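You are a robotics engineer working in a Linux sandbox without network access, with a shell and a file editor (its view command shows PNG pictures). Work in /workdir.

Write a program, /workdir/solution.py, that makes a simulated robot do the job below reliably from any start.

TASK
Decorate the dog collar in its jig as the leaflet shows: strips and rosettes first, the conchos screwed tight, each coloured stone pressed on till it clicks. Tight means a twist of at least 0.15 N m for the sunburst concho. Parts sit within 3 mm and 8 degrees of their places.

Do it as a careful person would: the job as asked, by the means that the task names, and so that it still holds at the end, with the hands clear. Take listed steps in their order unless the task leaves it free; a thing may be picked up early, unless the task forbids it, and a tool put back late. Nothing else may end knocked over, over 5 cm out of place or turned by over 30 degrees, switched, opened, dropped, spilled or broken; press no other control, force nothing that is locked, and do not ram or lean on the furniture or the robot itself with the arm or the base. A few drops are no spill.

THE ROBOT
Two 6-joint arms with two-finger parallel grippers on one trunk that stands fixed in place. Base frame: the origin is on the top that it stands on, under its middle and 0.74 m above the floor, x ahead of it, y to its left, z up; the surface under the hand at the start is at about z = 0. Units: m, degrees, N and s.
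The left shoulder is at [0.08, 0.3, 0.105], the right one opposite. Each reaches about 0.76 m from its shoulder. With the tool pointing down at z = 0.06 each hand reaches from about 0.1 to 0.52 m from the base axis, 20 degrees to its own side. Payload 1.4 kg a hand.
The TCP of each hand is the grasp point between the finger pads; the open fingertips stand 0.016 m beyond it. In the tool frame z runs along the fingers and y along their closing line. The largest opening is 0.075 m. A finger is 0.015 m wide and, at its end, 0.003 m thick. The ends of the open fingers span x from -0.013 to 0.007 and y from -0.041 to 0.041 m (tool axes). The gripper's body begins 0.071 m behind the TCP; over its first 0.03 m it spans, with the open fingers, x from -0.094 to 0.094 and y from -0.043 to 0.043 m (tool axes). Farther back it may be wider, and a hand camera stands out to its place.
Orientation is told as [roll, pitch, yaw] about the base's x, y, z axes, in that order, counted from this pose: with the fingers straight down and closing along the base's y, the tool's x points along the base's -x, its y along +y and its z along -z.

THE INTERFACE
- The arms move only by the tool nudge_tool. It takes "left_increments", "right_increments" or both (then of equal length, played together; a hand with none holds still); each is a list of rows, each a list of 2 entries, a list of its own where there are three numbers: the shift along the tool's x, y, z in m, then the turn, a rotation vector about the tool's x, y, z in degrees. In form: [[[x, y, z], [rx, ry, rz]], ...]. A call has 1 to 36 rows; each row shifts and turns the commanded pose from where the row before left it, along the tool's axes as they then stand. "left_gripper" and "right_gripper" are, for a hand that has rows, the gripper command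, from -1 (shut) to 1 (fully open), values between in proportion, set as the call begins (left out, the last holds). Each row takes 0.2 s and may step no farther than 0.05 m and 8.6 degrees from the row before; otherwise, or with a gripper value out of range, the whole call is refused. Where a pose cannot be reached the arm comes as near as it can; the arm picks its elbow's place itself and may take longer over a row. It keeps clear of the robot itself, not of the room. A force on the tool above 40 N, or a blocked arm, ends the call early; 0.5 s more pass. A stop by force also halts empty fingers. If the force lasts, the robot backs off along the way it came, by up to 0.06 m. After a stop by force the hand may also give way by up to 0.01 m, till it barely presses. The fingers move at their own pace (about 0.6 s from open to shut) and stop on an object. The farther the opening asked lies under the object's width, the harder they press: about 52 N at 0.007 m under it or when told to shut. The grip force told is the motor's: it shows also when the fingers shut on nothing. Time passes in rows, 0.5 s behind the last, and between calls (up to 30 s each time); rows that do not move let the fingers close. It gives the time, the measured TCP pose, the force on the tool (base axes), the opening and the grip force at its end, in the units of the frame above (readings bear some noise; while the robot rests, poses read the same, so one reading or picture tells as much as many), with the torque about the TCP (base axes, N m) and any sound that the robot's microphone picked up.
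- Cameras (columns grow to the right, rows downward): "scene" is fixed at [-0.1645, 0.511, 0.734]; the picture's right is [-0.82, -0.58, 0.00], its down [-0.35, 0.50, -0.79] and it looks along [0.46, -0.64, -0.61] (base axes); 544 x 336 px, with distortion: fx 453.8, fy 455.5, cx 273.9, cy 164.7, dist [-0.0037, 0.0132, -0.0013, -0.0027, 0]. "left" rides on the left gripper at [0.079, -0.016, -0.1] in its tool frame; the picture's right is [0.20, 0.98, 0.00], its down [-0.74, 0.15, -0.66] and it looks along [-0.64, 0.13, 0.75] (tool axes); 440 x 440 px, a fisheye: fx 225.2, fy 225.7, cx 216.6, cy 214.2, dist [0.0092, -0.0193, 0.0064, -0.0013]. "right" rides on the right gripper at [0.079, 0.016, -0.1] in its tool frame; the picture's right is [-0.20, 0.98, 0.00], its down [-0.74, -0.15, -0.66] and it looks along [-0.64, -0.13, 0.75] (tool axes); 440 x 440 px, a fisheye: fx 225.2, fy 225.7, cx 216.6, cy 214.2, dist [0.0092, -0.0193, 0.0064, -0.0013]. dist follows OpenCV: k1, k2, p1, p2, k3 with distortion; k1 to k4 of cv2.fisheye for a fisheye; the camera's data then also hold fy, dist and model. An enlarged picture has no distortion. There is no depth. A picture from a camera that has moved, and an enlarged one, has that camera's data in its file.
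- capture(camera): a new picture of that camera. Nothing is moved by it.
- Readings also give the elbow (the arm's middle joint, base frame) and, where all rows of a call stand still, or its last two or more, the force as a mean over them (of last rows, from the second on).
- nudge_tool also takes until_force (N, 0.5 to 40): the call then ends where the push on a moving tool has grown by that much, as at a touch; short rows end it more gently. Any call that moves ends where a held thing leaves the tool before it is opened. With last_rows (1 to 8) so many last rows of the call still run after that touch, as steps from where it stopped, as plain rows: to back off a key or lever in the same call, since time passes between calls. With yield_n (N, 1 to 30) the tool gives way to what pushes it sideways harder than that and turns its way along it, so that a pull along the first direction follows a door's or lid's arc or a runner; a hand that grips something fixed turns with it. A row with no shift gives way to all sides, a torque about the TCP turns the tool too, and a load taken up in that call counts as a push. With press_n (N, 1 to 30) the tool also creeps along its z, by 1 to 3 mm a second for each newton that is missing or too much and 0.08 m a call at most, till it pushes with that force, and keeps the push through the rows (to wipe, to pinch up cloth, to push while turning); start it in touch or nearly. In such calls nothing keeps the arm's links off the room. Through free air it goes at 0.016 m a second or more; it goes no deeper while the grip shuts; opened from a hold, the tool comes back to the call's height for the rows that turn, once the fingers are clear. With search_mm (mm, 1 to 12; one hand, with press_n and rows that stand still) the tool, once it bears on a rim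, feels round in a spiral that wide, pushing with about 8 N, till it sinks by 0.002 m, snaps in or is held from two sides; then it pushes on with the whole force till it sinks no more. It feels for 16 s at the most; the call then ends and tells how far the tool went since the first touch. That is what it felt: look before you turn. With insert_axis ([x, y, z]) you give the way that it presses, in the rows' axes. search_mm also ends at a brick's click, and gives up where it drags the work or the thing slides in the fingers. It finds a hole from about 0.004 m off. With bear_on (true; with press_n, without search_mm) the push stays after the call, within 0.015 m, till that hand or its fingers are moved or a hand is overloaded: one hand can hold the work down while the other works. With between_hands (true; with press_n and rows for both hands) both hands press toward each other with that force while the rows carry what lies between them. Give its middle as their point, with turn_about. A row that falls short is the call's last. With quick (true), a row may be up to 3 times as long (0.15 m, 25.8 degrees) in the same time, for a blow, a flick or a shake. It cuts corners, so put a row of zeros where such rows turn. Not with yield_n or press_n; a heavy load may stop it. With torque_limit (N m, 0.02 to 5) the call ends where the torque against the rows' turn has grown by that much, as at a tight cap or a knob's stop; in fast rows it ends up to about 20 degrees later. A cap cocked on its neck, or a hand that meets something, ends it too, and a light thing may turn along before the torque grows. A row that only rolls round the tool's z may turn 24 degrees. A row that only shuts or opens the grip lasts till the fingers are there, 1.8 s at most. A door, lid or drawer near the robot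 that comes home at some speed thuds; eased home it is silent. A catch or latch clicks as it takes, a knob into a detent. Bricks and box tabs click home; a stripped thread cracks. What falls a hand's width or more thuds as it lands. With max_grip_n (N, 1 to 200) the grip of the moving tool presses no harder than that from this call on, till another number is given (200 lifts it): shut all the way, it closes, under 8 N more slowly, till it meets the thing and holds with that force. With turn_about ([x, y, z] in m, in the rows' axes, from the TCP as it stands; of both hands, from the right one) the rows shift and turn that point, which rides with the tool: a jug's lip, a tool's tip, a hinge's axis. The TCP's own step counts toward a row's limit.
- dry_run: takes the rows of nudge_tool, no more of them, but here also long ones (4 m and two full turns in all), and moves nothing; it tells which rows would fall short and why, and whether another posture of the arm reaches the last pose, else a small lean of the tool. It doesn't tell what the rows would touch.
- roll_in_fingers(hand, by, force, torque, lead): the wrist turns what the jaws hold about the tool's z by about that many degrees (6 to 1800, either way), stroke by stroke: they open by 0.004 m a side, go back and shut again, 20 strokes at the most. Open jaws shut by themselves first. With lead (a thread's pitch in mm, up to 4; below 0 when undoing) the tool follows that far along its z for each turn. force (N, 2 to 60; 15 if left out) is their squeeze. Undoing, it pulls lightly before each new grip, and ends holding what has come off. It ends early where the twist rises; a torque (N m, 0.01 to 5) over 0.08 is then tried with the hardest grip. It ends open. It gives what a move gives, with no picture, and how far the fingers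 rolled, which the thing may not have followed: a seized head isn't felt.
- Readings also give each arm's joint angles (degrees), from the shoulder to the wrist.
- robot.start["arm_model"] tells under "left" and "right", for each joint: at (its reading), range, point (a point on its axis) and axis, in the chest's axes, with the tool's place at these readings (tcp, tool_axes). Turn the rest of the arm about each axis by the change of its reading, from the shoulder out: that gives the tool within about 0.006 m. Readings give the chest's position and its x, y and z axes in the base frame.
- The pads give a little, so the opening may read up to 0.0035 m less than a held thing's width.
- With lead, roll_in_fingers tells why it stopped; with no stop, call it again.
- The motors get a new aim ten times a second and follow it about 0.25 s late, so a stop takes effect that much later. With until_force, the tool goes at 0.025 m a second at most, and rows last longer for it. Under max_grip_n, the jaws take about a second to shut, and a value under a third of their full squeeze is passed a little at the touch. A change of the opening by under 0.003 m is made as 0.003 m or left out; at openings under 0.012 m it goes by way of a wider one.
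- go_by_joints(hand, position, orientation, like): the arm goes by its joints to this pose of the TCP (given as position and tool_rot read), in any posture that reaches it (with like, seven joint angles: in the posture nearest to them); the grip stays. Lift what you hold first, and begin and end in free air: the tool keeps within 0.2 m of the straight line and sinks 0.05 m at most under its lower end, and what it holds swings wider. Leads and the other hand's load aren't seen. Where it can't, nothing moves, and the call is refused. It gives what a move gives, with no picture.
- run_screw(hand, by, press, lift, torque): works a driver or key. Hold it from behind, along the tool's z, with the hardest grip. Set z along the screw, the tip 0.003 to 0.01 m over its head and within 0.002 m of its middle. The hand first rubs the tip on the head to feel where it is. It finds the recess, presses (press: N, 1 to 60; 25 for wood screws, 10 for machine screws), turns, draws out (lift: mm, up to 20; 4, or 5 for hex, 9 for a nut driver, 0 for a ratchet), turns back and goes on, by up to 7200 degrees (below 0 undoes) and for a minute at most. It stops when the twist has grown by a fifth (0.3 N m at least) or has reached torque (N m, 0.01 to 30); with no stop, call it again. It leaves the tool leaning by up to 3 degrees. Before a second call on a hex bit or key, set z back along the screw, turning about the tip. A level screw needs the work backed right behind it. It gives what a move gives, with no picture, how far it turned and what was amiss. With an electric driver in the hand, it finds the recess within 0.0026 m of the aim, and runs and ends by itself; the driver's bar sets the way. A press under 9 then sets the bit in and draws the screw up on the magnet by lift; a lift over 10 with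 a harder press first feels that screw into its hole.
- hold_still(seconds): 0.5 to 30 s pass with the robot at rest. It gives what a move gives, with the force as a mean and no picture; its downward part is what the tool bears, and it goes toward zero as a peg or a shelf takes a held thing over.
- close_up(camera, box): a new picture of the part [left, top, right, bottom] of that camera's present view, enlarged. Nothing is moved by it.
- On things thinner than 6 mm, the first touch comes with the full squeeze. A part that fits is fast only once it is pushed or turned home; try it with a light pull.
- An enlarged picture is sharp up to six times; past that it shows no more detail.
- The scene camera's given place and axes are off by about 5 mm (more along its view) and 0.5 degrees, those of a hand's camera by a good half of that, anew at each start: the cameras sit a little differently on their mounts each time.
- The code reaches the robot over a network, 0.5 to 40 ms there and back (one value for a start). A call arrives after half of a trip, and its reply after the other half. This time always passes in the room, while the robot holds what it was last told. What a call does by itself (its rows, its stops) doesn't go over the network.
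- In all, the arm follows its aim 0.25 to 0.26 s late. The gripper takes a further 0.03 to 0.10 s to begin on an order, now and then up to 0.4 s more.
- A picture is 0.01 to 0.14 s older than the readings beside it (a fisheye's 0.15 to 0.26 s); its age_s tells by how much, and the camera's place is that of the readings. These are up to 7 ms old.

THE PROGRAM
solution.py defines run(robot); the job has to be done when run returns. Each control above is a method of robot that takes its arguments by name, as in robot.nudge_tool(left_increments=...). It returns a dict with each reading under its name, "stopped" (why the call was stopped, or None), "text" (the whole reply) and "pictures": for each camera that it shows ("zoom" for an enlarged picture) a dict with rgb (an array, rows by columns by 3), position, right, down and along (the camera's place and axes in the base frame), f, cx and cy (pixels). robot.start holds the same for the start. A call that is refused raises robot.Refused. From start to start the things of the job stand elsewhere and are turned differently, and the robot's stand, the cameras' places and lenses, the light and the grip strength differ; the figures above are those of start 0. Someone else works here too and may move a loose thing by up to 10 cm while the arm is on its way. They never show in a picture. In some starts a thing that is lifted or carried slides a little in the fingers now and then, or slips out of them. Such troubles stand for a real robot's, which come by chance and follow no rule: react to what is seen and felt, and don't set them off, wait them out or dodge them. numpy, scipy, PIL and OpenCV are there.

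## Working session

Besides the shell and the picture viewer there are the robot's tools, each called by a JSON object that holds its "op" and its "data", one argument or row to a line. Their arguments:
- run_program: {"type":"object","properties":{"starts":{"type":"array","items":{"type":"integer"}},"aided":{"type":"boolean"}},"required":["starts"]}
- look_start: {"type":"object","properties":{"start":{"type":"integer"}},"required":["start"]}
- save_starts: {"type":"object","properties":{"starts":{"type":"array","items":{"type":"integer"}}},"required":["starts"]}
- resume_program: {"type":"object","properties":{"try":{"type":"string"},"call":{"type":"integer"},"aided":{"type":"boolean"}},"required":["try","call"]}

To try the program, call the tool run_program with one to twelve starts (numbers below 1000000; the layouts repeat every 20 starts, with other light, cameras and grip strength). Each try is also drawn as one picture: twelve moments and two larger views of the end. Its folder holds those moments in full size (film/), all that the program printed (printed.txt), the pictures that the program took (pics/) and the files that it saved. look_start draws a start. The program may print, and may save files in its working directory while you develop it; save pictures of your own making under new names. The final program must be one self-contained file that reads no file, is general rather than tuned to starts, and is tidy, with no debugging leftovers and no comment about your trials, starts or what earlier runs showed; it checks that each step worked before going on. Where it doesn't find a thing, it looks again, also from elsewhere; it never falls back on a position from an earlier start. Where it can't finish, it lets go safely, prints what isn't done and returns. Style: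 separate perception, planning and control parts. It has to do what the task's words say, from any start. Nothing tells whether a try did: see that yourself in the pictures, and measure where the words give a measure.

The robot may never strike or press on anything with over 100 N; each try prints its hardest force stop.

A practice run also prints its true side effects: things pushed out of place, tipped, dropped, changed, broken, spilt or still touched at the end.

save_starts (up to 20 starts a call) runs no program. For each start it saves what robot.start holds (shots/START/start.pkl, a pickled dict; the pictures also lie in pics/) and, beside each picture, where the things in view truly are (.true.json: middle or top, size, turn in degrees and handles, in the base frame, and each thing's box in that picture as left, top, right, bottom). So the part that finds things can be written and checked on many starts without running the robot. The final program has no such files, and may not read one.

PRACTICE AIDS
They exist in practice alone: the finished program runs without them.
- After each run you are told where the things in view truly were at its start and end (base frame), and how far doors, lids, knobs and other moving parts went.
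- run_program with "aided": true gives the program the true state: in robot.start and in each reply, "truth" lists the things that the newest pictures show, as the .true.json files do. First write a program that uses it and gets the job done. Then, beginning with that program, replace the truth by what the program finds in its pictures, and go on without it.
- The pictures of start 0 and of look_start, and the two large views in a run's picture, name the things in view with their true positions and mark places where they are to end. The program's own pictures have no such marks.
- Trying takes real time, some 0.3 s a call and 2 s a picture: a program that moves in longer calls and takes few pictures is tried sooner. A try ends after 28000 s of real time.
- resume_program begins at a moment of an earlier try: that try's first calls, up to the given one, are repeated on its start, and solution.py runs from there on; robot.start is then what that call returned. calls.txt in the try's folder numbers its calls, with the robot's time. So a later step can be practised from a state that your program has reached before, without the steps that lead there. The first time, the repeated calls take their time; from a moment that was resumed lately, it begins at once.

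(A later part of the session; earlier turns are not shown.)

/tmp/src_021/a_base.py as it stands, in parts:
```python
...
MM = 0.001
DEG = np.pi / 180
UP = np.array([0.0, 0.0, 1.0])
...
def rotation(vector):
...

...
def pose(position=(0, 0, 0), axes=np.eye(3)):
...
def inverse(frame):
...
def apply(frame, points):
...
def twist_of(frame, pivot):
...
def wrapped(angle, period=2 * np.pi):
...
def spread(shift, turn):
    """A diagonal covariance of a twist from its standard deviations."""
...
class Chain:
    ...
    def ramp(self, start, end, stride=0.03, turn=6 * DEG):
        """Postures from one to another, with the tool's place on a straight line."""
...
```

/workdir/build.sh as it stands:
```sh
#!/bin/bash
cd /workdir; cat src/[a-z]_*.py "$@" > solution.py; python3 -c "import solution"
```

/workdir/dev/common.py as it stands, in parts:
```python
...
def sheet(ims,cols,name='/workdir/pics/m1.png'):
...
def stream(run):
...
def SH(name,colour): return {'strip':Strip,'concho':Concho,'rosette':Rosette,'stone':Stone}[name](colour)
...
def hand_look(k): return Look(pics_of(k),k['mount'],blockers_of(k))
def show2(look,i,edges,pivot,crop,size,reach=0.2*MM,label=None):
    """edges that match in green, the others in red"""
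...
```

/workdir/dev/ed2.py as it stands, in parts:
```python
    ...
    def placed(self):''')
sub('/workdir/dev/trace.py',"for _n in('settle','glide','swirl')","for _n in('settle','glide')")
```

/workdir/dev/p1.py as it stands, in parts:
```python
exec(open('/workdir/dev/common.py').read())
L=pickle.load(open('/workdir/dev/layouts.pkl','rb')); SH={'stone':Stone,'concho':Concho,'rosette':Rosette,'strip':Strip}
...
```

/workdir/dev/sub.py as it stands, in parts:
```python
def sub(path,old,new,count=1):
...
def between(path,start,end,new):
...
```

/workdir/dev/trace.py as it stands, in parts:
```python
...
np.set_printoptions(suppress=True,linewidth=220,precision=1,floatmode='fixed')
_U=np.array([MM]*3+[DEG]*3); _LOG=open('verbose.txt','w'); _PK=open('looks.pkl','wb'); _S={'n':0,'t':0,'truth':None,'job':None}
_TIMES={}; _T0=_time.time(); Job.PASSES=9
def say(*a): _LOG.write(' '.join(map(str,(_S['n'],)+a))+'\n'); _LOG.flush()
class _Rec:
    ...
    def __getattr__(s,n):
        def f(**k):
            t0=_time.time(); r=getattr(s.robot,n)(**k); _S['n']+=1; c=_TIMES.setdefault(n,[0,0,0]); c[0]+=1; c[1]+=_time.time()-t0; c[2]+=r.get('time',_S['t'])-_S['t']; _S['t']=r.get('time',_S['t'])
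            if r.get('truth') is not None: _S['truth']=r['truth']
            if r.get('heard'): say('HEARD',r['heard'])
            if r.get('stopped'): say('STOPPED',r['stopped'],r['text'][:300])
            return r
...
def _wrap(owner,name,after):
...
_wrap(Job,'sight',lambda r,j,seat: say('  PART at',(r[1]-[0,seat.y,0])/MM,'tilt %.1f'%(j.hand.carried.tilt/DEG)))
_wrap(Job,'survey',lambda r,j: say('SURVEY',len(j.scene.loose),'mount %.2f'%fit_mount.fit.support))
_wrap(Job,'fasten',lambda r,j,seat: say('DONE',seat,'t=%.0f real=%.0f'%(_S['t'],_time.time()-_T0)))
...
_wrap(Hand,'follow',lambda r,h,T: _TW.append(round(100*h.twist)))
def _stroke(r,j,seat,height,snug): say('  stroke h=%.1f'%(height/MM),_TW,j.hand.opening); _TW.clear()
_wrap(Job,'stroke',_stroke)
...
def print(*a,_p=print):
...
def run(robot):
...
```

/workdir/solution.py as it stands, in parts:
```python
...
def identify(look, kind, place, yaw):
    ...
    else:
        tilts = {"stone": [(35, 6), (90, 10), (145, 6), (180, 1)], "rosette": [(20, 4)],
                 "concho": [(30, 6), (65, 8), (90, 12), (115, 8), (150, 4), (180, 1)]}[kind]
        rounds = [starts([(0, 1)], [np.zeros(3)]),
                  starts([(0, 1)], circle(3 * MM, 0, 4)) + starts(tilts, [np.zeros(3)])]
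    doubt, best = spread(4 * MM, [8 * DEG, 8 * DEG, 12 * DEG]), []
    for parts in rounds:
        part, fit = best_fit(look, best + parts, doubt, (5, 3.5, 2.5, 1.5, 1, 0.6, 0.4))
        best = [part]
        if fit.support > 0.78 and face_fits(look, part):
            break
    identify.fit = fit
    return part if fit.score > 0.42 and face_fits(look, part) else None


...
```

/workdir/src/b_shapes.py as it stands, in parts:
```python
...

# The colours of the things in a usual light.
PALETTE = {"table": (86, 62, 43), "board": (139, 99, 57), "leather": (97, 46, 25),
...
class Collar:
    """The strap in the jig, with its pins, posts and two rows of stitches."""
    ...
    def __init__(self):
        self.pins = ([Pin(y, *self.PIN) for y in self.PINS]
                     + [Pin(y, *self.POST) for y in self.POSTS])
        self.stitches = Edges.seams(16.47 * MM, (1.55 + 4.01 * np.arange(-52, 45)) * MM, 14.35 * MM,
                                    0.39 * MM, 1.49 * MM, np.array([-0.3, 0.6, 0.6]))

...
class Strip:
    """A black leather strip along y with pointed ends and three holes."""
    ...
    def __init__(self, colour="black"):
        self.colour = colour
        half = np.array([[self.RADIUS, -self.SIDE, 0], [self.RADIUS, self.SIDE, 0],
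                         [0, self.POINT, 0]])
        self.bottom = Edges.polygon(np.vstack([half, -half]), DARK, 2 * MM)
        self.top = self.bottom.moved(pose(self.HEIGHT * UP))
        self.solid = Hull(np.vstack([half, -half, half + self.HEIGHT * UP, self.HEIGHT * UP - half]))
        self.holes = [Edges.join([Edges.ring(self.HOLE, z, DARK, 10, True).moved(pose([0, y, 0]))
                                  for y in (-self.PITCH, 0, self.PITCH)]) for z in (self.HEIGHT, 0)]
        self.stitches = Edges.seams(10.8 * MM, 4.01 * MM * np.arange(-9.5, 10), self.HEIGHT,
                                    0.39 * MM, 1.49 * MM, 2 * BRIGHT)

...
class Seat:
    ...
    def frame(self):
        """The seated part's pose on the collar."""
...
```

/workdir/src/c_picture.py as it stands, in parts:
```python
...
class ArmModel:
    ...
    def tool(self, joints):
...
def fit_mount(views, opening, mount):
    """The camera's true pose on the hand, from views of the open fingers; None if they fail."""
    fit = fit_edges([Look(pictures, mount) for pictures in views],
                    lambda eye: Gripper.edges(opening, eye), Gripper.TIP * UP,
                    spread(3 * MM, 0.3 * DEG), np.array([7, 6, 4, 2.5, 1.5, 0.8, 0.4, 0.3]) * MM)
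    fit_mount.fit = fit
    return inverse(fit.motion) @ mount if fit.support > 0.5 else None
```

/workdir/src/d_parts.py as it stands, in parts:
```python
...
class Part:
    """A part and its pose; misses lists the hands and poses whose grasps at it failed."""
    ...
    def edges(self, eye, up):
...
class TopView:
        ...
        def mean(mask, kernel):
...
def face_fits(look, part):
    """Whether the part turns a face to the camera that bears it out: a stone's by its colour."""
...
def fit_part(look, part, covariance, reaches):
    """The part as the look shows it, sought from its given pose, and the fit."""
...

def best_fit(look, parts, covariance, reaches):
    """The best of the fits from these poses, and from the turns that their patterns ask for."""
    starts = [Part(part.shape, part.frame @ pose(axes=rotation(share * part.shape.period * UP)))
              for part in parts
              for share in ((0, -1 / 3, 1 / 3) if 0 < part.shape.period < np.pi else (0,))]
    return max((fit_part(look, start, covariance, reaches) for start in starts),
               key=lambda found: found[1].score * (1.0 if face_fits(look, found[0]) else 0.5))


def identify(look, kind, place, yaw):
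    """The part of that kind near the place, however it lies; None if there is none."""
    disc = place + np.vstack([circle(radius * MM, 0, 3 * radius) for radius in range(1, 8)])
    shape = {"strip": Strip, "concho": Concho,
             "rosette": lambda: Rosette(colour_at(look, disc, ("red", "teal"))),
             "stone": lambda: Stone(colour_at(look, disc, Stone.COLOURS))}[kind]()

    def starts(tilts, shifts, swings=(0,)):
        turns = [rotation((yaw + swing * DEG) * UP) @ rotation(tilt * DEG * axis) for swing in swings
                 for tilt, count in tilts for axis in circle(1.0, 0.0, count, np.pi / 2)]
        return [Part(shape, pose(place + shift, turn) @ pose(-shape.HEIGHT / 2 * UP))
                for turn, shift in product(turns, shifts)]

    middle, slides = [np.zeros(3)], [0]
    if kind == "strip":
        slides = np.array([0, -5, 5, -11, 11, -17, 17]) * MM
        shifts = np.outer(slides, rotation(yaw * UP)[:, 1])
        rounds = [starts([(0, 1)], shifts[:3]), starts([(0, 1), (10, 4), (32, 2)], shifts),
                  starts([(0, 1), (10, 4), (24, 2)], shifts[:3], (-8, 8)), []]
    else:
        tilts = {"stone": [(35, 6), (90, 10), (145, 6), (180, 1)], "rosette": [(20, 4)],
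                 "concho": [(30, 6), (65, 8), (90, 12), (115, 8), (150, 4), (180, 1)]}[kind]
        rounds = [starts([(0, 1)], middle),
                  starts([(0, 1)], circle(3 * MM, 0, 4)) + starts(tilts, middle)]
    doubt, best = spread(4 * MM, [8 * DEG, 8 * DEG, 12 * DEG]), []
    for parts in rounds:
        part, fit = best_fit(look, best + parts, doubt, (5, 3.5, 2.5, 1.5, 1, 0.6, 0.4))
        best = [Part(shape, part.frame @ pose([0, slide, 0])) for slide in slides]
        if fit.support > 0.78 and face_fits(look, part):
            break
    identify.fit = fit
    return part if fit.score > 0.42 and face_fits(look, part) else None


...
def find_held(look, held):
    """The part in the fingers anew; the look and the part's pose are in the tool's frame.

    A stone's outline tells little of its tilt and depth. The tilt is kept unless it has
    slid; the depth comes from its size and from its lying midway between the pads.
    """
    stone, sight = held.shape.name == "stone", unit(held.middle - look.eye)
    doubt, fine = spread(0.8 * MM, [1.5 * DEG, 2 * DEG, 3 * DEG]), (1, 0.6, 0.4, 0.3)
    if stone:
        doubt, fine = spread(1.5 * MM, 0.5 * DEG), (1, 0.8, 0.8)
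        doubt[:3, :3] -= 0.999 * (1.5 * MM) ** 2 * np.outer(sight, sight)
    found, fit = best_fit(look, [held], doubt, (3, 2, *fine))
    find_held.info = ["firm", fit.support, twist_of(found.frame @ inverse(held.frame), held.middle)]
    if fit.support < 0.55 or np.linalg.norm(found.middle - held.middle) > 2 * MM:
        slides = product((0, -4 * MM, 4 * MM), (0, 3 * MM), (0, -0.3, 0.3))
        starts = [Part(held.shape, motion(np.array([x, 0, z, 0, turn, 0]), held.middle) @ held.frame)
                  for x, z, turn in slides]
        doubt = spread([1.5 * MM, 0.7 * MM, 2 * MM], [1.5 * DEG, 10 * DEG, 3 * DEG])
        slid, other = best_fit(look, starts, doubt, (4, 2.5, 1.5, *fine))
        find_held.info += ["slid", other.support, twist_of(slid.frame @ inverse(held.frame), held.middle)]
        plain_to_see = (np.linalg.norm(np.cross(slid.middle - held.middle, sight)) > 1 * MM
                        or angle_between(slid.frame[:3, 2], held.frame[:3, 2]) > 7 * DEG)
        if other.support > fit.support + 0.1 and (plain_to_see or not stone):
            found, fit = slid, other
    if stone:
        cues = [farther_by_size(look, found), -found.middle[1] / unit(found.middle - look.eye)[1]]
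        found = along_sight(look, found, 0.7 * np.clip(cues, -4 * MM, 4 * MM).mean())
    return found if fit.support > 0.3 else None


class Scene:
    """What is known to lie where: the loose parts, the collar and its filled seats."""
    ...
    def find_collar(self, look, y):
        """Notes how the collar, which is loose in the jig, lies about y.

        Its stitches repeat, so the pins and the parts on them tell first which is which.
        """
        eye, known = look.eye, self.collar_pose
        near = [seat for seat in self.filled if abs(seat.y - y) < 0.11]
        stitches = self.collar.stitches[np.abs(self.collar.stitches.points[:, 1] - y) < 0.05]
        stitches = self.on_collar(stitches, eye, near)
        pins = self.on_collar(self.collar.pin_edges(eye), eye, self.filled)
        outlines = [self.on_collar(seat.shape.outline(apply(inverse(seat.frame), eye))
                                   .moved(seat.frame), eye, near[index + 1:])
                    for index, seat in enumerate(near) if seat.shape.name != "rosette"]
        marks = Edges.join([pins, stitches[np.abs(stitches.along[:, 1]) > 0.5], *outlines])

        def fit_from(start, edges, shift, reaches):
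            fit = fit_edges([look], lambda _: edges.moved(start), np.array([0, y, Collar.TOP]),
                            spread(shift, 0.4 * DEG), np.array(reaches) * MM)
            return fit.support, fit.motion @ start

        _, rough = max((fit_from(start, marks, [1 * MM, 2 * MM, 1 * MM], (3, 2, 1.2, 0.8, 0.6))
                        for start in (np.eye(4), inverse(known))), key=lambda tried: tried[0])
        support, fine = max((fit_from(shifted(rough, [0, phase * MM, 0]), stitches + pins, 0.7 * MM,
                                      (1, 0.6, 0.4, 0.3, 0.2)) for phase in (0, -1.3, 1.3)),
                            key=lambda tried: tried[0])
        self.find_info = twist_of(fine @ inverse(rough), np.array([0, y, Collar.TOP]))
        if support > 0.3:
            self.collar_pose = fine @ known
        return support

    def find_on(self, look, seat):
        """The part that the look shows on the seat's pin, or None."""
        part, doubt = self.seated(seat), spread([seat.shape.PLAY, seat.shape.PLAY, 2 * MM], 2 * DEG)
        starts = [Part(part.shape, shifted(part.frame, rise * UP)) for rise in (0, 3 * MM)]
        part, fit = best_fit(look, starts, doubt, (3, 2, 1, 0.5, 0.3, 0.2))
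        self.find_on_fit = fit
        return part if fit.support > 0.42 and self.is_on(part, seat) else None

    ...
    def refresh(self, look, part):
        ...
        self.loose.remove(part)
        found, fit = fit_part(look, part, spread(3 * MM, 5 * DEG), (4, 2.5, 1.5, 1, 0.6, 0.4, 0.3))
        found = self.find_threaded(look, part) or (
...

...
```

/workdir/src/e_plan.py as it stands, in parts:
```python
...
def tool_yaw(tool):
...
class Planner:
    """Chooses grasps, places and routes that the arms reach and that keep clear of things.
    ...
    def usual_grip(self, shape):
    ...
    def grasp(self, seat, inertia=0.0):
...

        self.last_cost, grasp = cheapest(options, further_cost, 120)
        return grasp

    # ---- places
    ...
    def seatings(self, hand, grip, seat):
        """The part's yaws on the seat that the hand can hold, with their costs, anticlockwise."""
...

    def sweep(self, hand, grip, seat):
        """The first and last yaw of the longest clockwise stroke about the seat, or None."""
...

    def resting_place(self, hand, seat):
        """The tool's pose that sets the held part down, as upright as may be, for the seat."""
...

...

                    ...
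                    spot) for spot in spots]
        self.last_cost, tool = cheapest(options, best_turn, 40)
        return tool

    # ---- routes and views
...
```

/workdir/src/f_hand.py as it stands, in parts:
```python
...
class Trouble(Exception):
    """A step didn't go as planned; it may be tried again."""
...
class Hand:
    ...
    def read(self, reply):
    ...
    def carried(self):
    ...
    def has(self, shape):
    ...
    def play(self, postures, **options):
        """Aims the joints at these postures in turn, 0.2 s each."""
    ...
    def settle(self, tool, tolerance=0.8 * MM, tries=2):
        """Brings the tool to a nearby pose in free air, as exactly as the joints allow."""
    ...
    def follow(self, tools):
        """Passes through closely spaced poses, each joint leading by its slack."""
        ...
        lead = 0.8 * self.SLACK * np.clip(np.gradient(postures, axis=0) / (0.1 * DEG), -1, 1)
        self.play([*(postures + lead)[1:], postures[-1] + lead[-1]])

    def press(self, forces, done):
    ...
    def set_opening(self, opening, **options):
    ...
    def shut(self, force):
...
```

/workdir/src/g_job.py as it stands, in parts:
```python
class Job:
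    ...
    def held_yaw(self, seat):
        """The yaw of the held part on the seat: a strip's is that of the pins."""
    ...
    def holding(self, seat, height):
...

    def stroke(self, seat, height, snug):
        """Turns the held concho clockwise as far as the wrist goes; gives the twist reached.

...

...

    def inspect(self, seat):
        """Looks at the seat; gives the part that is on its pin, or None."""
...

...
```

```bash
cd /workdir/dev; cat > ed4.py <<'EOF'
from sub import *
between('e','    def sweep(self, hand, grip, seat):','    def resting_place','''    def sweep(self, hand, grip, seat, at_seat=False):
        """The first and last yaw of the longest clockwise stroke about the seat, or None.

        A hand that is at the seat already keeps to a stroke that it can turn into.
        """
        runs = []
        for cost, yaw in self.seatings(hand, grip, seat):
            if cost < 3:
                joined = runs and yaw - runs[-1][0] < 16 * DEG
                runs.append((yaw, runs[-1][1] if joined else yaw))
        now = tool_yaw(hand.tool) - tool_yaw(self.holding(grip, seat, 0.0, seat.height))

        def merit(run):
            length = run[0] - run[1]
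            return length - 1.5 * at_seat * max(0.0, abs(wrapped(now - np.mean(run))) - length / 2)

        return max(runs, key=merit, default=None)

''')
between('g','    def stroke(self, seat, height, snug):','    def inspect(self, seat):','''    def stroke(self, seat, sweep, height, snug):
        """Turns the held concho clockwise to the end of the sweep; gives the twist reached.

        The nearer its height is to the seat's, the more often the twist is read.
        """
        hand, grip = self.hand, self.hand.held.frame
        yaw, twist, firm = np.mean(sweep) + wrapped(self.held_yaw(seat) - np.mean(sweep)), 0.0, False
        stride = (120 if height > seat.height + 0.9 * MM else 15) * DEG
        while sweep[1] + 1 * DEG < yaw < sweep[0] + 20 * DEG and twist < self.TIGHT:
            if snug and not firm:
                hand.shut(200)
                firm = True
            step = min(yaw - sweep[1], 4 * DEG if snug else stride)
            turns = np.linspace(yaw, yaw - step, max(4, int(step / (5 * DEG)) + 2))
            hand.follow([self.planner.holding(grip, seat, turn, height - 0.7 * MM) for turn in turns])
            yaw, twist = yaw - step, hand.twist
            snug = twist > self.SNUG
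        hand.play([hand.joints] * 2)
        return twist

    def regrip(self, seat, sweep):
        """Lets go of the concho and takes it again where the sweep begins; gives its height."""
        hand, grip = self.hand, self.planner.usual_grip(seat.shape)
        hand.held = None
        hand.set_opening(2 * seat.shape.RADIUS + 10 * MM)
        middle = self.planner.holding(grip, seat, np.mean(sweep), seat.height)
        yaw = np.mean(sweep) + wrapped(tool_yaw(hand.tool) - tool_yaw(middle))
        clear = hand.tool[2, 3] - middle[2, 3] + seat.height + 1.5 * MM
        hand.follow([self.planner.holding(grip, seat, turn, clear)
                     for turn in np.linspace(yaw, sweep[0], int(abs(yaw - sweep[0]) / (7 * DEG)) + 3)])
        part = self.inspect(seat)
        if part is None:
            raise Trouble("the concho isn't seen on its post")
        height = apply(inverse(self.scene.collar_pose), part.frame[:3, 3])[2]
        hand.settle(self.planner.holding(grip, seat, sweep[0], height), tries=1)
        hand.shut(self.SQUEEZE["concho"])
        if not hand.has(seat.shape):
            raise Trouble("the fingers missed the concho on its post")
        hand.held = Part(seat.shape, grip)
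        return height

    def screw(self, seat):
        """Screws the held concho down, stroke by stroke; tells whether it came tight."""
        hand = self.hand
        first, sweep = (self.planner.sweep(hand, grip, seat, at_seat=True)
                        for grip in (hand.held.frame, self.planner.usual_grip(seat.shape)))
        height = apply(inverse(self.scene.collar_pose), hand.carried.frame[:3, 3])[2]
        twist = self.stroke(seat, first, min(height, seat.height + 2 * MM), False) if first else 0.0
        for _ in range(self.STROKES if sweep else 0):
            if twist < self.TIGHT:
                twist = self.stroke(seat, sweep, self.regrip(seat, sweep), twist > self.SNUG)
        return twist >= self.TIGHT

''')
sub('/workdir/dev/trace.py','def _stroke(r,j,seat,height,snug): say(\'  stroke h=%.1f\'%(height/MM),_TW','def _stroke(r,j,seat,sweep,height,snug): say(\'  stroke h=%.1f\'%(height/MM),round((sweep[0]-sweep[1])/DEG),_TW')
EOF
python3 ed4.py; cd ..; ./build.sh dev/trace.py; N=40 python3 dev/smoke.py 0 | tail -5; grep -n -B3 -A12 "didn't find its pin" runs/026_start106/verbose.txt | head -5; grep -E "PART at|held|collar|GRASP" runs/026_start106/verbose.txt | awk '$1>=84 && $1<=185' | cut -c1-170
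```

```text
143-144   collar [ 0.5  0.7  0.5  0.1 -0.2 -0.2] 0.96
144-144   PART at [-0.1 -1.2 21.5] tilt 0.8
145-146   glide [-0.4 -0.1 -0.4  0.1  0.1  0.0] F [ 0.0  0.0 -0.5] q [14, 16, 8, -3, 2, 2] [-6, -3, -8, 5, -2, 7]
146:146 TROUBLE the strip didn't find its pin
147:146 PRINT the black strip +128 mm from the middle: the strip didn't find its pin; trying again
86   held firm 0.67 [-0.1  0.0 -0.4  0.0 -0.4  0.0] [ 0.4  0.0 13.7]
86   collar [ 0.1  0.2  0.6  0.2  0.0 -0.2] 0.98
86   PART at [-0.3  0.6 21.5] tilt 0.4
92   held firm 0.63 [-0.0  0.0 -0.2 -0.2 -0.1 -0.1] [ 0.4  0.0 13.5]
92   collar [ 0.1  0.3  0.5  0.2  0.0 -0.2] 0.93
92   PART at [-0.2 -0.5 24.9] tilt 0.2
96   held firm 0.7 [ 0.2 -0.0 -0.7  0.2 -0.1  0.1] [ 0.7  0.0 12.7]
96   collar [ 0.2  0.3  0.6  0.2 -0.2 -0.2] 0.96
96   PART at [ 0.9  1.8 21.7] tilt 0.4
102   held firm 0.61 [-0.2 -0.0  0.2  0.2 -0.5 -0.0] [ 0.4 -0.0 13.0]
102   collar [ 0.2  0.3  0.5  0.1 -0.3 -0.2] 0.90
102   PART at [ 1.2 -1.4 24.5] tilt 0.7
106   held firm 0.66 [-0.1  0.0 -0.3  0.1 -0.6 -0.0] [ 0.3  0.0 12.7]
106   collar [ 0.3  0.4  0.7  0.2 -0.2 -0.2] 0.98
106   PART at [-0.0  0.3 21.4] tilt 0.5
111   held firm 0.67 [ 0.3 -0.0 -0.7  0.1  0.2  0.1] [ 0.6 -0.0 12.0]
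111   collar [ 0.4  0.3  0.5  0.1 -0.3 -0.2] 0.99
111   PART at [ 0.2 -0.1 25.0] tilt 0.5
115   held firm 0.68 [-0.2 -0.0 -0.1  0.0 -0.3 -0.1] [ 0.5 -0.0 12.0]
115   collar [ 0.4  0.3  0.5  0.0 -0.4 -0.2] 0.94
115   PART at [ 1.0  1.0 21.7] tilt 0.7
120   held firm 0.66 [ 0.2  0.0 -0.4  0.0 -0.1  0.0] [ 0.7 -0.0 11.6]
120   collar [ 0.4  0.3  0.5  0.0 -0.5 -0.2] 0.99
120   PART at [-0.0 -0.5 25.0] tilt 0.5
124   held firm 0.65 [-0.3 -0.0  0.0  0.1 -0.4 -0.0] [ 0.4 -0.0 11.6]
124   collar [ 0.4  0.4  0.7  0.2 -0.4 -0.2] 0.96
124   PART at [-0.9  1.3 21.5] tilt 0.7
130   held firm 0.67 [-0.0 -0.0 -0.1 -0.1 -0.4  0.0] [ 0.4 -0.0 11.5]
130   collar [ 0.4  0.5  0.6  0.2 -0.3 -0.2] 0.97
130   PART at [-0.9  0.7 23.7] tilt 0.1
134   held firm 0.65 [ 0.1  0.0 -0.4 -0.1 -0.1  0.1] [ 0.5 -0.0 11.1]
134   collar [ 0.4  0.6  0.6  0.2 -0.2 -0.2] 0.97
134   PART at [ 0.4  2.5 21.6] tilt 0.7
140   held firm 0.62 [-0.1 -0.0 -0.1  0.2 -0.7  0.1] [ 0.3 -0.0 11.0]
140   collar [ 0.4  0.5  0.3 -0.0 -0.2 -0.2] 0.90
140   PART at [ 1.3  0.4 25.3] tilt 0.7
144   held firm 0.66 [-0.0  0.0 -0.2 -0.3 -0.1 -0.1] [ 0.3 -0.0 10.8]
144   collar [ 0.5  0.7  0.5  0.1 -0.2 -0.2] 0.96
144   PART at [-0.1 -1.2 21.5] tilt 0.8
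152   held firm 0.67 [ 0.1 -0.0 -0.3 -0.0 -0.2  0.0] [ 0.4 -0.0 10.6]
160 GRASP strip 0.128 ('left', 'black strip [ 78.5 302.1   0.0] t0', '[ 78.5 302.2  16.5] [-90   0   0]', 0.0357, 1.5) 0.2s
164 GRASP strip 0.128 ('left', 'black strip [ 79.3 312.4   0.1] t0', '[ 79.3 312.5  16.5] [-91   0   0]', 0.0357, 1.6) 0.2s
177   held firm 0.93 [ 1.0 -0.0 -0.3 -0.2  0.9 -0.0] [ 1.5 -0.0 16.9]
177   collar [ 0.5  0.5  0.1 -0.1 -0.2 -0.2] 0.99
177   PART at [ 1.8  0.0 41.3] tilt 0.2
181   held firm 0.85 [-0.2 -0.0  0.3  0.1 -0.2 -0.0] [ 1.3 -0.0 17.2]
181   collar [ 0.5  0.7  0.4  0.0 -0.1 -0.2] 0.98
181   PART at [-0.7  0.1 23.8] tilt 0.1
185   held firm 0.83 [ 0.1 -0.0 -0.2 -0.2 -0.3  0.0] [ 1.3 -0.0 17.0]
185   collar [ 0.2  0.9  0.4 -0.0 -0.1 -0.0] 0.96
185   PART at [ 0.2 -0.5 15.1] tilt 0.6smoke ok
```

```bash
cd /workdir/dev; awk '$1>=52 && $1<=92' ../runs/026_start106/verbose.txt | cut -c1-170; cat > b5.py <<'EOF'
from common import *
# held part overlay: b5.py RUN n...
A=stream(sys.argv[1]); ims=[]
for n in map(int,sys.argv[2:]):
    i=min(range(len(A)),key=lambda i:abs(A[i]['n']-n)); k=A[i]; l=hand_look(k)
    nxt=A[i+1] if A[i+1]['held'] else k
    p=Part(SH(*nxt['held'][:2]),nxt['held'][2]); up=UP@(k['camera']@inverse(k['mount']))[:3,:3]
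    ims.append(show2(l,-1,p.edges(l.eye,up),p.middle,(p.middle,p.shape.SPAN+0.012),600,label=str(k['n'])))
sheet(ims,2)
EOF
python3 b5.py 026_start106 78 86 96 181
```

```text
52   look l [ 0.2 -0.7 -1.0  0.4  0.1  0.0] 0.93
53   look l [-6.6 -4.2  5.2 -0.3  0.4  0.2] 0.92
53 SURVEY 14 mount 0.84
53 GRASP strip 0.128 ('left', 'black strip [135.3 151.1  16.0] t0', '[135.3 151.1  32.0] [-86   0   0]', 0.0357, 1.2) 0.1s
54   travel l 3 [135.3 151.1  57.0] [-86   0   0] err [-0.0 -1.1  4.3]
57   look l [-1.3 -0.6  0.5  0.1 -0.4 -0.2] 0.94
57   refresh True black strip [136.0 150.0  16.0] t0
57 GRASP strip 0.128 ('left', 'black strip [136.0 150.0  16.0] t0', '[136.0 150.1  32.0] [-86   0   0]', 0.0357, 0.5) 0.4s
59   settle [ 0.2 -0.7 -0.3 -0.2  0.0 -0.0] F [ 1.1 -1.0 -0.4] q [-2, 7, 3, -10, -20, -1] [0, -5, -4, 4, 6, -2]
61   look l [ 0.2  0.7 -0.5  0.1  0.0  0.1] 0.95
61   refresh True black strip [136.0 149.9  16.0] t0
63   glide [ 0.9  0.3  0.0  0.1 -0.1  0.1] F [-0.8 -0.2  0.3] q [-5, 16, -10, -6, 6, 3] [0, -5, -4, 4, 6, -2]
65   shut 15 0.0257 16.3
67   travel l 3 [ -0.0 127.9  51.9] [-90   0   0] err [1.2 1.0 3.3]
69   look l [ 0.2 -0.2  0.5  0.3  0.1  0.2] 0.93
69   held firm 0.69 [ 0.6 -0.1 -0.3 -0.8  0.6 -0.4] [ 0.8 -0.0 14.4]
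69   collar [-0.1 -0.3  0.2  0.1 -0.1 -0.0] 0.87
69   PART at [ 1.5  1.8 41.1] tilt 1.0
70   settle [-0.2  0.6 -0.4  0.2  0.1  0.2] F [ 0.5 -0.9 -0.4] q [-7, 18, 6, 1, -2, 16] [3, -10, -4, 2, 4, -8]
72   look l [-0.3 -0.5  0.3 -0.2  0.0 -0.4] 0.98
72   held firm 0.67 [-0.2  0.0  0.4 -0.2 -0.3 -0.1] [ 0.5 -0.0 14.8]
72   collar [-0.1  0.3  0.6  0.2 -0.0 -0.1] 0.99
72   PART at [-0.6 -0.8 23.7] tilt 0.4
74   glide [-0.1  1.5  6.2  0.4 -0.2 -0.1] F [ 1.1 -1.7  6.3] q [1, -61, -72, 153, 37, 5] [3, -10, -4, 2, 4, -8]
76   look l [-0.1  0.5  0.3  0.1  0.1  0.1] 0.97
76   held firm 0.67 [-0.1  0.0 -0.4 -0.2 -0.6  0.3] [ 0.4  0.0 14.4]
76   collar [-0.0  0.2  0.6  0.2 -0.1 -0.1] 0.98
76   PART at [-0.2  2.2 21.4] tilt 0.4
78   glide [ 0.7 -0.9  0.0 -0.0  0.0 -0.2] F [-0.1  0.7 -1.1] q [4, 33, -17, -3, -4, -5] [3, -10, -4, 2, 4, -8]
80   settle [ 0.0 -0.2 -0.4 -0.1 -0.0 -0.0] F [ 0.3  0.3 -0.7] q [-3, 2, 22, -16, -11, -5] [1, -5, -14, 4, 6, 2]
82   look l [ 0.7 -0.0 -0.5 -0.2 -0.1  0.2] 0.98
82   held firm 0.67 [ 0.1 -0.0 -0.3  0.2 -0.1  0.2] [ 0.5 -0.0 14.1]
82   collar [-0.0  0.2  0.5  0.1 -0.2 -0.1] 0.98
82   PART at [ 0.7 -0.3 24.3] tilt 0.2
84   glide [ 0.3  0.6  6.4  0.3 -0.3 -0.0] F [-0.3 -1.1  5.0] q [10, -58, -76, 145, 33, 6] [1, -5, -14, 4, 6, 2]
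86   look l [-0.6  0.1  0.2  0.1  0.0 -0.2] 0.98
86   held firm 0.67 [-0.1  0.0 -0.4  0.0 -0.4  0.0] [ 0.4  0.0 13.7]
86   collar [ 0.1  0.2  0.6  0.2  0.0 -0.2] 0.98
86   PART at [-0.3  0.6 21.5] tilt 0.4
88   glide [-0.0 -0.2 -0.0 -0.0 -0.1 -0.2] F [-0.1 -0.2 -0.9] q [9, -1, 20, -12, 1, -11] [1, -5, -14, 4, 6, 2]
90   settle [-0.4  0.2  0.1  0.1 -0.1  0.1] F [-0.8  0.5 -0.4] q [10, -6, 25, 0, 3, 11] [-6, 2, -22, 2, 2, -1]
92   look l [ 0.2 -0.6 -0.2 -0.1 -0.0 -0.0] 0.97
92   held firm 0.63 [-0.0  0.0 -0.2 -0.2 -0.1 -0.1] [ 0.4  0.0 13.5]
92   collar [ 0.1  0.3  0.5  0.2  0.0 -0.2] 0.93
92   PART at [-0.2 -0.5 24.9] tilt 0.2
```

View /workdir/pics/m1.png

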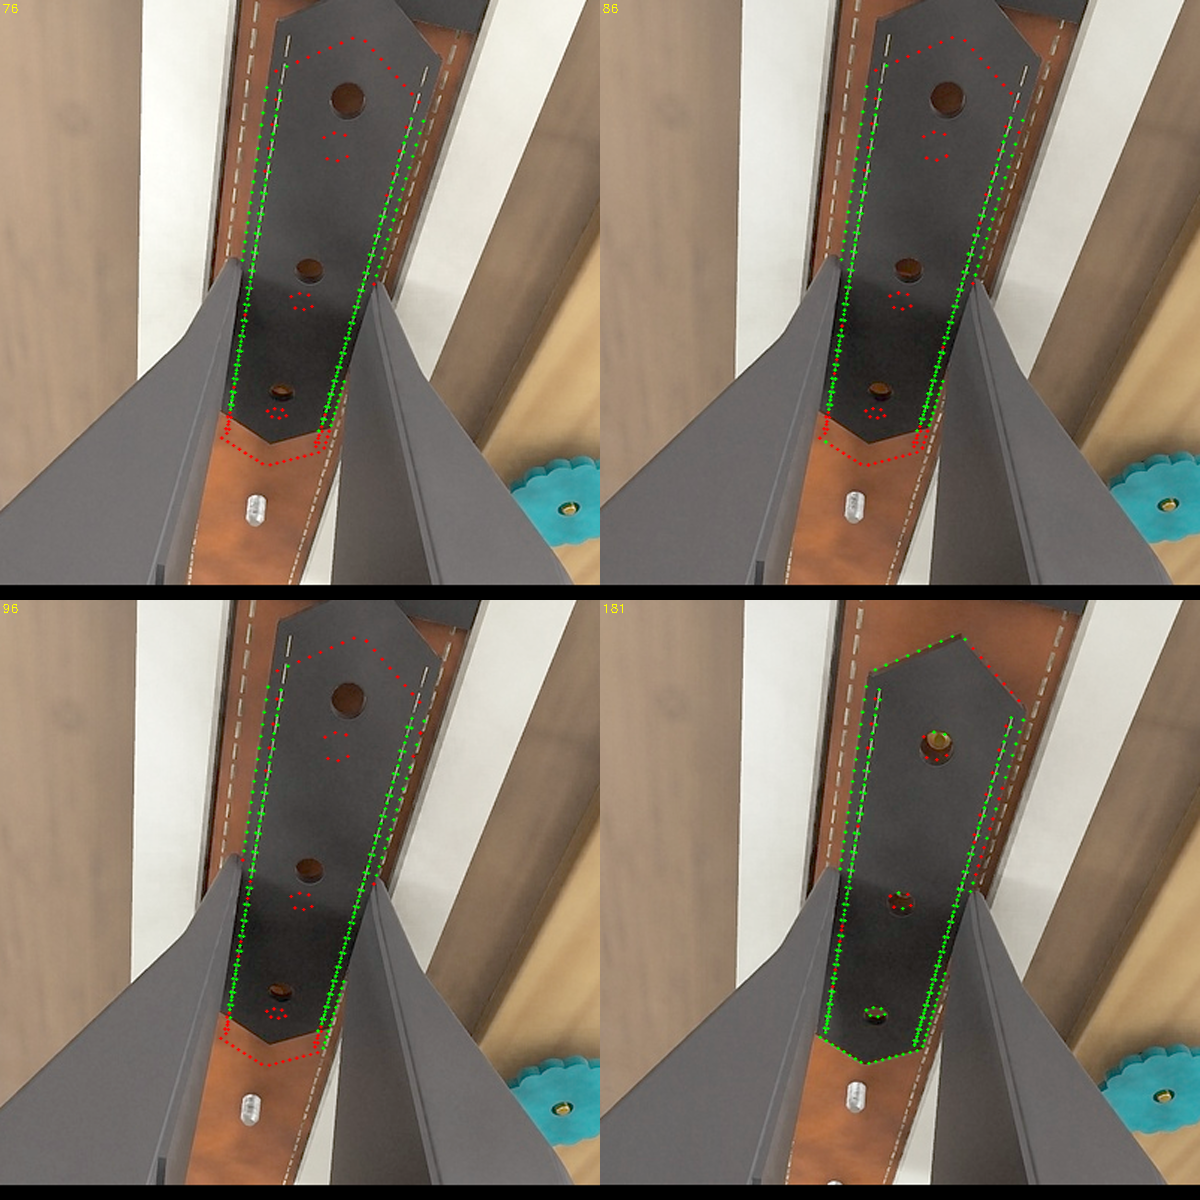

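```bash
cd /workdir/dev; cat > ed4.py <<'EOF'
from sub import *
between('d','def best_fit(look, parts, covariance, reaches):','def identify(','''def best_fit(look, parts, covariance, reaches):
    """The best of the fits from these poses, and from where a repeating pattern may mislead."""
    def best_of(starts, steps, reaches):
        return max((fit_part(look, Part(shape, start.frame @ step), covariance, reaches)
                    for start, step in product(starts, steps)),
                   key=lambda found: found[1].score * (1.0 if face_fits(look, found[0]) else 0.5))

    shape = parts[0].shape
    shares = (0, -1 / 3, 1 / 3) if 0 < shape.period < np.pi else (0,)
    part, fit = best_of(parts, [pose(axes=rotation(share * shape.period * UP)) for share in shares],
                        reaches)
    if shape.name == "strip":
        return best_of([part], [pose([0, count * STITCH, 0]) for count in range(-4, 5)], reaches[-4:])
    return part, fit


''')
between('d','    middle, slides = [np.zeros(3)], [0]','    else:\n        tilts','''    middle = [np.zeros(3)]
    if kind == "strip":
        shifts = np.outer([0, -6, 6, -14, 14], rotation(yaw * UP)[:, 1]) * MM
        rounds = [starts([(0, 1)], shifts[:3]), starts([(0, 1), (10, 4), (32, 2)], shifts),
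                  starts([(0, 1), (10, 4), (24, 2)], shifts[:3], (-8, 8))]
''')
sub('d','''        best = [Part(shape, part.frame @ pose([0, slide, 0])) for slide in slides]
''','''        best = [part]
''')
sub('d','found, fit = fit_part(look, part, spread(3 * MM, 5 * DEG), (4,','found, fit = best_fit(look, [part], spread(3 * MM, 5 * DEG), (4,')
sub('b','''# The colours of the things in a usual light.''','''STITCH = 4.01 * MM

# The colours of the things in a usual light.''')
sub('b','(1.55 + 4.01 * np.arange(-52, 45)) * MM','1.55 * MM + STITCH * np.arange(-52, 45)')
sub('b','4.01 * MM * np.arange(-9.5, 10)','STITCH * np.arange(-9.5, 10)')
EOF
python3 ed4.py; python3 b4.py; cat > b6.py <<'EOF'
from common import *
for run in runs('026_*'):
    A=stream(run); out=[]
    for k in A:
        if k['held'] and k['held'][0]=='strip' and len(k['pics'])>1 and k['tag']=='look':
            l=hand_look(k); l.up=UP@(k['camera']@inverse(k['mount']))[:3,:3]
            p=Part(Strip(),k['held'][2]); f=find_held(l,p); i=find_held.info
            out.append('%d:%+.0f(%.2f)'%(k['n'],(f.middle-p.middle)[0]/MM,max(i[1],i[4] if len(i)>3 else 0)) if f else 'None')
    print(run,*out[:9])
EOF
python3 b6.py
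```

```text
105 [  37.84 -125.98] -10 0.67 0.72 (array([ 0.27,  0.66, -0.27]), 21, -17) 2.9s
108 [  36.36 -129.07] -10 0.60 0.64 (array([-0.28,  0.1 , -0.44]), 20, -17) 1.7s
109 [  36.36 -129.07] -10 0.30 0.32 None 1.5s
112 [  36.28 -129.53] -10 0.71 0.76 (array([-0.11,  0.17, -0.41]), 20, -17) 1.6s
117 [  38.56 -123.02] -10 0.38 0.40 None 1.6s
123 [  38.11 -130.59] -10 0.78 0.84 (array([0.18, 0.19, 0.47]), 21, -17) 0.1s
147 [  36.97 -131.89] -10 0.77 0.83 (array([-0.  , -0.59, -0.08]), 21, -17) 0.8s
152 [  37.01 -127.3 ] -10 0.71 0.76 (array([ 0.11,  0.06, -0.37]), 21, -17) 1.8s
155 [  38.66 -121.6 ] -10 0.68 0.72 (array([-0.23, -0.01,  0.28]), 20, -17) 1.5s
161 [  47.56 -120.47] -10 0.20 0.22 None 1.5s
169 [  35.49 -136.42] -10 0.39 0.41 None 2.1s
172 [  38.09 -126.5 ] -10 0.62 0.66 (array([ 0.66,  0.95, -0.36]), 21, -17) 2.8s
175 [  36.9  -127.48] -10 0.71 0.75 (array([-0.19,  0.23,  0.1 ]), 21, -17) 1.7s
179 [  38.36 -123.77] -10 0.76 0.81 (array([-0.22, -0.33,  0.11]), 21, -17) 0.8s
183 [  38.   -131.95] -10 0.79 0.85 (array([0.18, 0.36, 0.57]), 21, -17) 0.2s
188 [  41.96 -112.67] -10 0.57 0.61 (array([ 0.12, -8.4 , -5.78]), 18, -15) 1.5s
189 [  41.96 -112.67] -10 0.69 0.74 (array([-0.46, -0.97, -0.08]), 21, -17) 2.0s
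026_start101 67:+1(0.92) 70:+0(0.88) 74:-0(0.81) 95:+0(0.80) 98:+0(0.84) 102:-0(0.71)
026_start102 71:-0(0.92) 74:-0(0.88) 78:-0(0.85) 99:+1(0.91) 102:-0(0.86) 106:+0(0.83)
026_start103 70:+0(0.81) 74:-0(0.70) 78:+0(0.62) 99:+1(0.75) 102:+0(0.72) 106:+0(0.62)
026_start105 69:-1(0.91) 73:-0(0.86) 77:-0(0.81) 97:-1(0.92) 101:-0(0.89) 105:-0(0.85) 110:+0(0.90) 114:-0(0.83) 119:+0(0.90)
026_start106 69:+9(0.88) 72:+8(0.84) 76:+8(0.82) 82:+8(0.84) 86:+8(0.84) 92:+8(0.80) 96:+8(0.83) 102:+8(0.75) 106:+8(0.81)
026_start107 70:-0(0.90) 74:-0(0.85) 78:+0(0.84) 101:-1(0.81) 104:-0(0.88) 108:+0(0.84)
026_start108 69:+1(0.92) 73:-0(0.81) 77:-0(0.81) 98:+1(0.89) 102:-0(0.87) 106:+0(0.83)
026_start109 68:+0(0.87) 72:-0(0.86) 76:+0(0.83) 96:-0(0.89) 100:-0(0.91) 104:+0(0.82)
026_start86 69:+0(0.93) 73:+2(0.87) 77:-0(0.85)
026_start87 69:+0(0.89) 72:-0(0.82) 76:-0(0.86) 98:+0(0.77) 102:+0(0.82) 106:+0(0.79)
026_start94 68:+1(0.86) 72:-0(0.79) 76:-0(0.87) 98:+1(0.91) 101:-0(0.83) 105:-0(0.86)
026_start96 70:+0(0.89) 73:-0(0.80) 77:+0(0.77) 98:-0(0.92) 102:+0(0.87) 106:-0(0.83) 111:-0(0.88) 115:+0(0.79)
```

```bash
cd /workdir/dev; awk '$1>=425 && $1<=500' ../runs/026_start96/verbose.txt | cut -c1-150 | grep -v -E "look|collar"; for r in ../runs/026_*; do echo $r $(grep -c TROUBLE $r/verbose.txt) $(grep -c '^[0-9]* REST' $r/verbose.txt) $(tail -1 $r/verbose.txt | cut -c1-20); grep TROUBLE $r/verbose.txt | cut -c1-100 | head -8; done
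```

```text
426   shut 200 0.0254 52.6
428   stroke h=17.2 [-7, 9, 6, 4, 5, 7, 12, 25, 33] 0.0254
432   on concho [ 0.1 -0.1 -0.0 -0.0 -0.1  3.3] 0.86
432 DONE the silver concho +0 mm from the middle t=980 real=1508
432 GRASP concho -0.054 ('right', 'silver concho [193.8 260.9   0.0] t0', '[190.2 260.2  19.6] [165  12  -6]', 0.037, 14.6) 3.1s
433   travel r 3 [190.2 260.2  44.6] [165  12  -6] err [-1.9  0.1  3.0]
436   refresh True silver concho [192.9 263.6   0.0] t0
437   discover stone [15.0 84.0] None 0.45
437 GRASP concho -0.054 ('right', 'silver concho [192.9 263.6   0.0] t0', '[190.9 262.6  18.9] [165   6  -6]', 0.033, 15.9) 3.9s
440   JUMP r [-1.7 -2.3 -5.1]
442   JUMP r [1.1 1.5 2.4]
442   settle [ 1.1  1.5  2.4  0.5 -0.2  0.0] F [1.7 3.4 0.8] q [-2, -4, -40, -8, -6, -1] [2, -10, -7, 1, -1, 1]
444   refresh True silver concho [192.8 262.5   0.0] t0
446   glide [ 1.5  1.2  1.2  0.3 -0.6 -0.1] F [-2.0 -3.7 -1.3] q [2, -1, 14, -51, 32, 6] [2, -10, -7, 1, -1, 1]
447   glide [ 0.4 -0.8  2.3  0.2 -0.2 -0.1] F [-3.0 -4.1 -1.1] q [-9, -43, 59, -26, 9, 3] [2, -10, -7, 1, -1, 1]
449   shut 25 0.0254 26.4
451   travel r 3 [ -1.3 -52.7  59.8] [147   7   0] err [-1.4  1.4  2.5]
453   held firm 0.58 [ 2.7 -0.0 -0.6 -5.1 -0.9 18.4] slid 0.62 [  3.0   0.1  -1.0  -2.0  -1.1 -11.4] [ 0.9  0.2 21.7]
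453   PART at [-4.2  3.4 40.8] tilt 3.3
453   on rosette [-0.6  0.5 -1.3 -3.4 -2.0 -0.2] 0.59
453   on concho None 0.09
455   settle [ 0.2  0.3  0.4  0.2 -0.1 -0.1] F [ 0.2  0.0 -1.5] q [4, -8, 12, 0, 0, 7] [-1, 0, -12, -4, 1, 3]
457   held firm 0.72 [ 0.4  0.1 -0.4 -0.4  1.1 -0.1] [ 1.5  0.3 21.3]
457   PART at [ 0.8 -1.0 25.6] tilt 1.2
459   glide [ 0.1  0.2  1.1  0.1 -0.1  0.1] F [ 0.6 -0.1  0.0] q [3, -18, -3, 26, 0, -11] [-1, 0, -12, -4, 1, 3]
461   held firm 0.75 [ 0.2  0.1 -0.5  0.1 -0.0 -1.2] [ 1.7  0.4 20.8]
461   PART at [-0.1 -0.1 20.2] tilt 0.6
464   stroke h=19.1 [3, 2] 0.0254
469   on concho [ 0.1 -0.0  2.4 -0.3 -0.2 16.3] 0.81
469 TROUBLE the concho doesn't sit yet
469 PRINT the silver concho -54 mm from the middle: the concho doesn't sit yet; trying again
473   JUMP r [-0.2 -0.1 -3.3]
474 GRASP concho -0.054 ('right', 'silver concho [  0.5 -52.1  19.2] t1', '[  0.4 -52.0  38.2] [-75  -1   0]', 0.037, 0.4) 0.7s
475   travel r 1 [  0.4 -52.0  63.2] [-75  -1   0] err [-0.7  1.1  4.2]
478   on concho [  0.0   0.1   2.5  -0.2  -0.3 -13.7] 0.79
478   refresh True silver concho [  0.7 -51.9  19.6] t0
478 GRASP concho -0.054 ('right', 'silver concho [  0.7 -51.9  19.6] t0', '[  0.7 -51.8  38.6] [-75   0   0]', 0.037, 0.3) 1.2s
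479   settle [ 0.5 -0.1 -0.3 -0.0 -0.0 -0.0] F [ 0.0 -0.3  0.8] q [-4, 11, 12, -8, 1, -4] [1, -4, -12, 1, 0, 3]
481   on concho [  0.0   0.1   2.6  -0.2  -0.3 -13.7] 0.78
481   refresh True silver concho [  0.6 -52.8  19.8] t0
483   glide [ 0.5 -0.3 -0.2  0.0  0.1 -0.0] F [-0.5 -1.5  0.0] q [-19, 27, 3, -5, -3, -17] [1, -4, -12, 1, 0, 3]
485   shut 25 0.0262 26.1
487   stroke h=19.1 [9] 0.0262
492   on concho [-0.0 -0.1  2.5  0.1  0.0  0.1] 0.74
493   settle [ 0.8  0.6  0.5 -0.0 -0.0  0.0] F [-1.4 -0.3  0.0] q [1, 24, -12, 3, 5, -3] [0, -12, -2, -1, -2, 3]
495   shut 25 0.0262 20.2
498   stroke h=19.6 [-4, 5, 2] 0.0262
../runs/026_start101 0 0 730 PRINT calls 730
../runs/026_start102 0 1 777 PRINT calls 777
../runs/026_start103 0 2 951 PRINT calls 951
../runs/026_start105 8 1 1537 PRINT calls 153
643 TROUBLE the concho doesn't sit yet
927 TROUBLE the concho doesn't sit yet
950 TROUBLE the right hand can't reach a pose
954 TROUBLE the concho doesn't sit yet
972 TROUBLE the right hand can't reach a pose
976 TROUBLE the concho doesn't sit yet
994 TROUBLE the right hand can't reach a pose
998 TROUBLE the concho doesn't sit yet
../runs/026_start106 1 5 955 PRINT calls 955
146 TROUBLE the strip didn't find its pin
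../runs/026_start107 0 0 736 PRINT calls 736
../runs/026_start108 0 0 504 PRINT calls 504
../runs/026_start109 1 0 753 PRINT calls 753
441 TROUBLE the right hand was stopped: stopped in row 4 (right hand): the held thing left the tool;
../runs/026_start86 1 0 201 PRINT calls 201
97 TROUBLE the right hand was stopped: stopped in row 8 (right hand): the held thing left the tool; 
../runs/026_start87 0 2 775 PRINT calls 775
../runs/026_start94 0 1 764 PRINT calls 764
../runs/026_start96 1 0 777 PRINT calls 777
469 TROUBLE the concho doesn't sit yet
```

```bash
cd /workdir/dev; cat > ed4.py <<'EOF'
from sub import *
sub('f','''        self.play([*(postures + lead)[1:], postures[-1] + lead[-1]])
''','''        postures += lead
        self.play([*self.chain.ramp(self.aim, postures[1], turn=8 * DEG), *postures[2:], postures[-1]])
''')
sub('c','    fit_mount.fit = fit\n','')
sub('d','    identify.fit = fit\n','')
sub('d','''    find_held.info = ["firm", fit.support, twist_of(found.frame @ inverse(held.frame), held.middle)]
''','')
sub('d','''        find_held.info += ["slid", other.support, twist_of(slid.frame @ inverse(held.frame), held.middle)]
''','')
sub('d','''        self.find_info = twist_of(fine @ inverse(rough), np.array([0, y, Collar.TOP]))
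''','')
sub('d','''        self.find_on_fit = fit
''','')
sub('e','''        self.last_cost, grasp = cheapest(options, further_cost, 120)
        return grasp
''','''        return cheapest(options, further_cost, 120)[1]
''')
sub('e','''        self.last_cost, tool = cheapest(options, best_turn, 40)
        return tool
''','''        return cheapest(options, best_turn, 40)[1]
''')
hooks='''
_best_fit,_cheapest,_fit_edges,_find_held=best_fit,cheapest,fit_edges,find_held; _FITS=[]
def best_fit(*a):
    r=_best_fit(*a); identify.fit=Scene.find_on_fit=r[1]; _FITS.append(r); del _FITS[:-3]; return r
def cheapest(*a):
    r=_cheapest(*a); Planner.last_cost=r[0]; return r
def fit_edges(*a):
    r=fit_mount.fit=_fit_edges(*a); return r
def find_held(look,held):
    _FITS.clear(); r=_find_held(look,held); find_held.info=[]
    for name,(p,f) in zip(('firm','slid'),_FITS): find_held.info+=[name,f.support,twist_of(p.frame@inverse(held.frame),held.middle)]
    return r
'''
sub('/workdir/dev/trace.py','_U=np.array',hooks.lstrip()+'_U=np.array')
sub('/workdir/dev/common.py','U=np.array([MM]',hooks.lstrip()+'U=np.array([MM]')
sub('/workdir/dev/trace.py',"_wrap(Job,'survey',lambda r,j: say('SURVEY',len(j.scene.loose),'mount %.2f'%fit_mount.fit.support))","_wrap(Job,'survey',lambda r,j: say('SURVEY',len(j.scene.loose)))")
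sub('/workdir/dev/trace.py',"            t0=_time.time(); r=getattr(s.robot,n)(**k);","            t0=_time.time()\n            try: r=getattr(s.robot,n)(**k)\n            except s.Refused as e: say('REFUSED',n,str(e)[:200]); raise\n           ")
EOF
python3 ed4.py; cd ..; ./build.sh dev/trace.py; N=40 python3 dev/smoke.py 0 | tail -5; awk 'length>100 {print FILENAME": "FNR": "length}' src/*.py | wc -l;  awk 'length>104 {print FILENAME": "FNR": "length}' src/*.py | wc -l
```

```text
35
13
smoke ok
```

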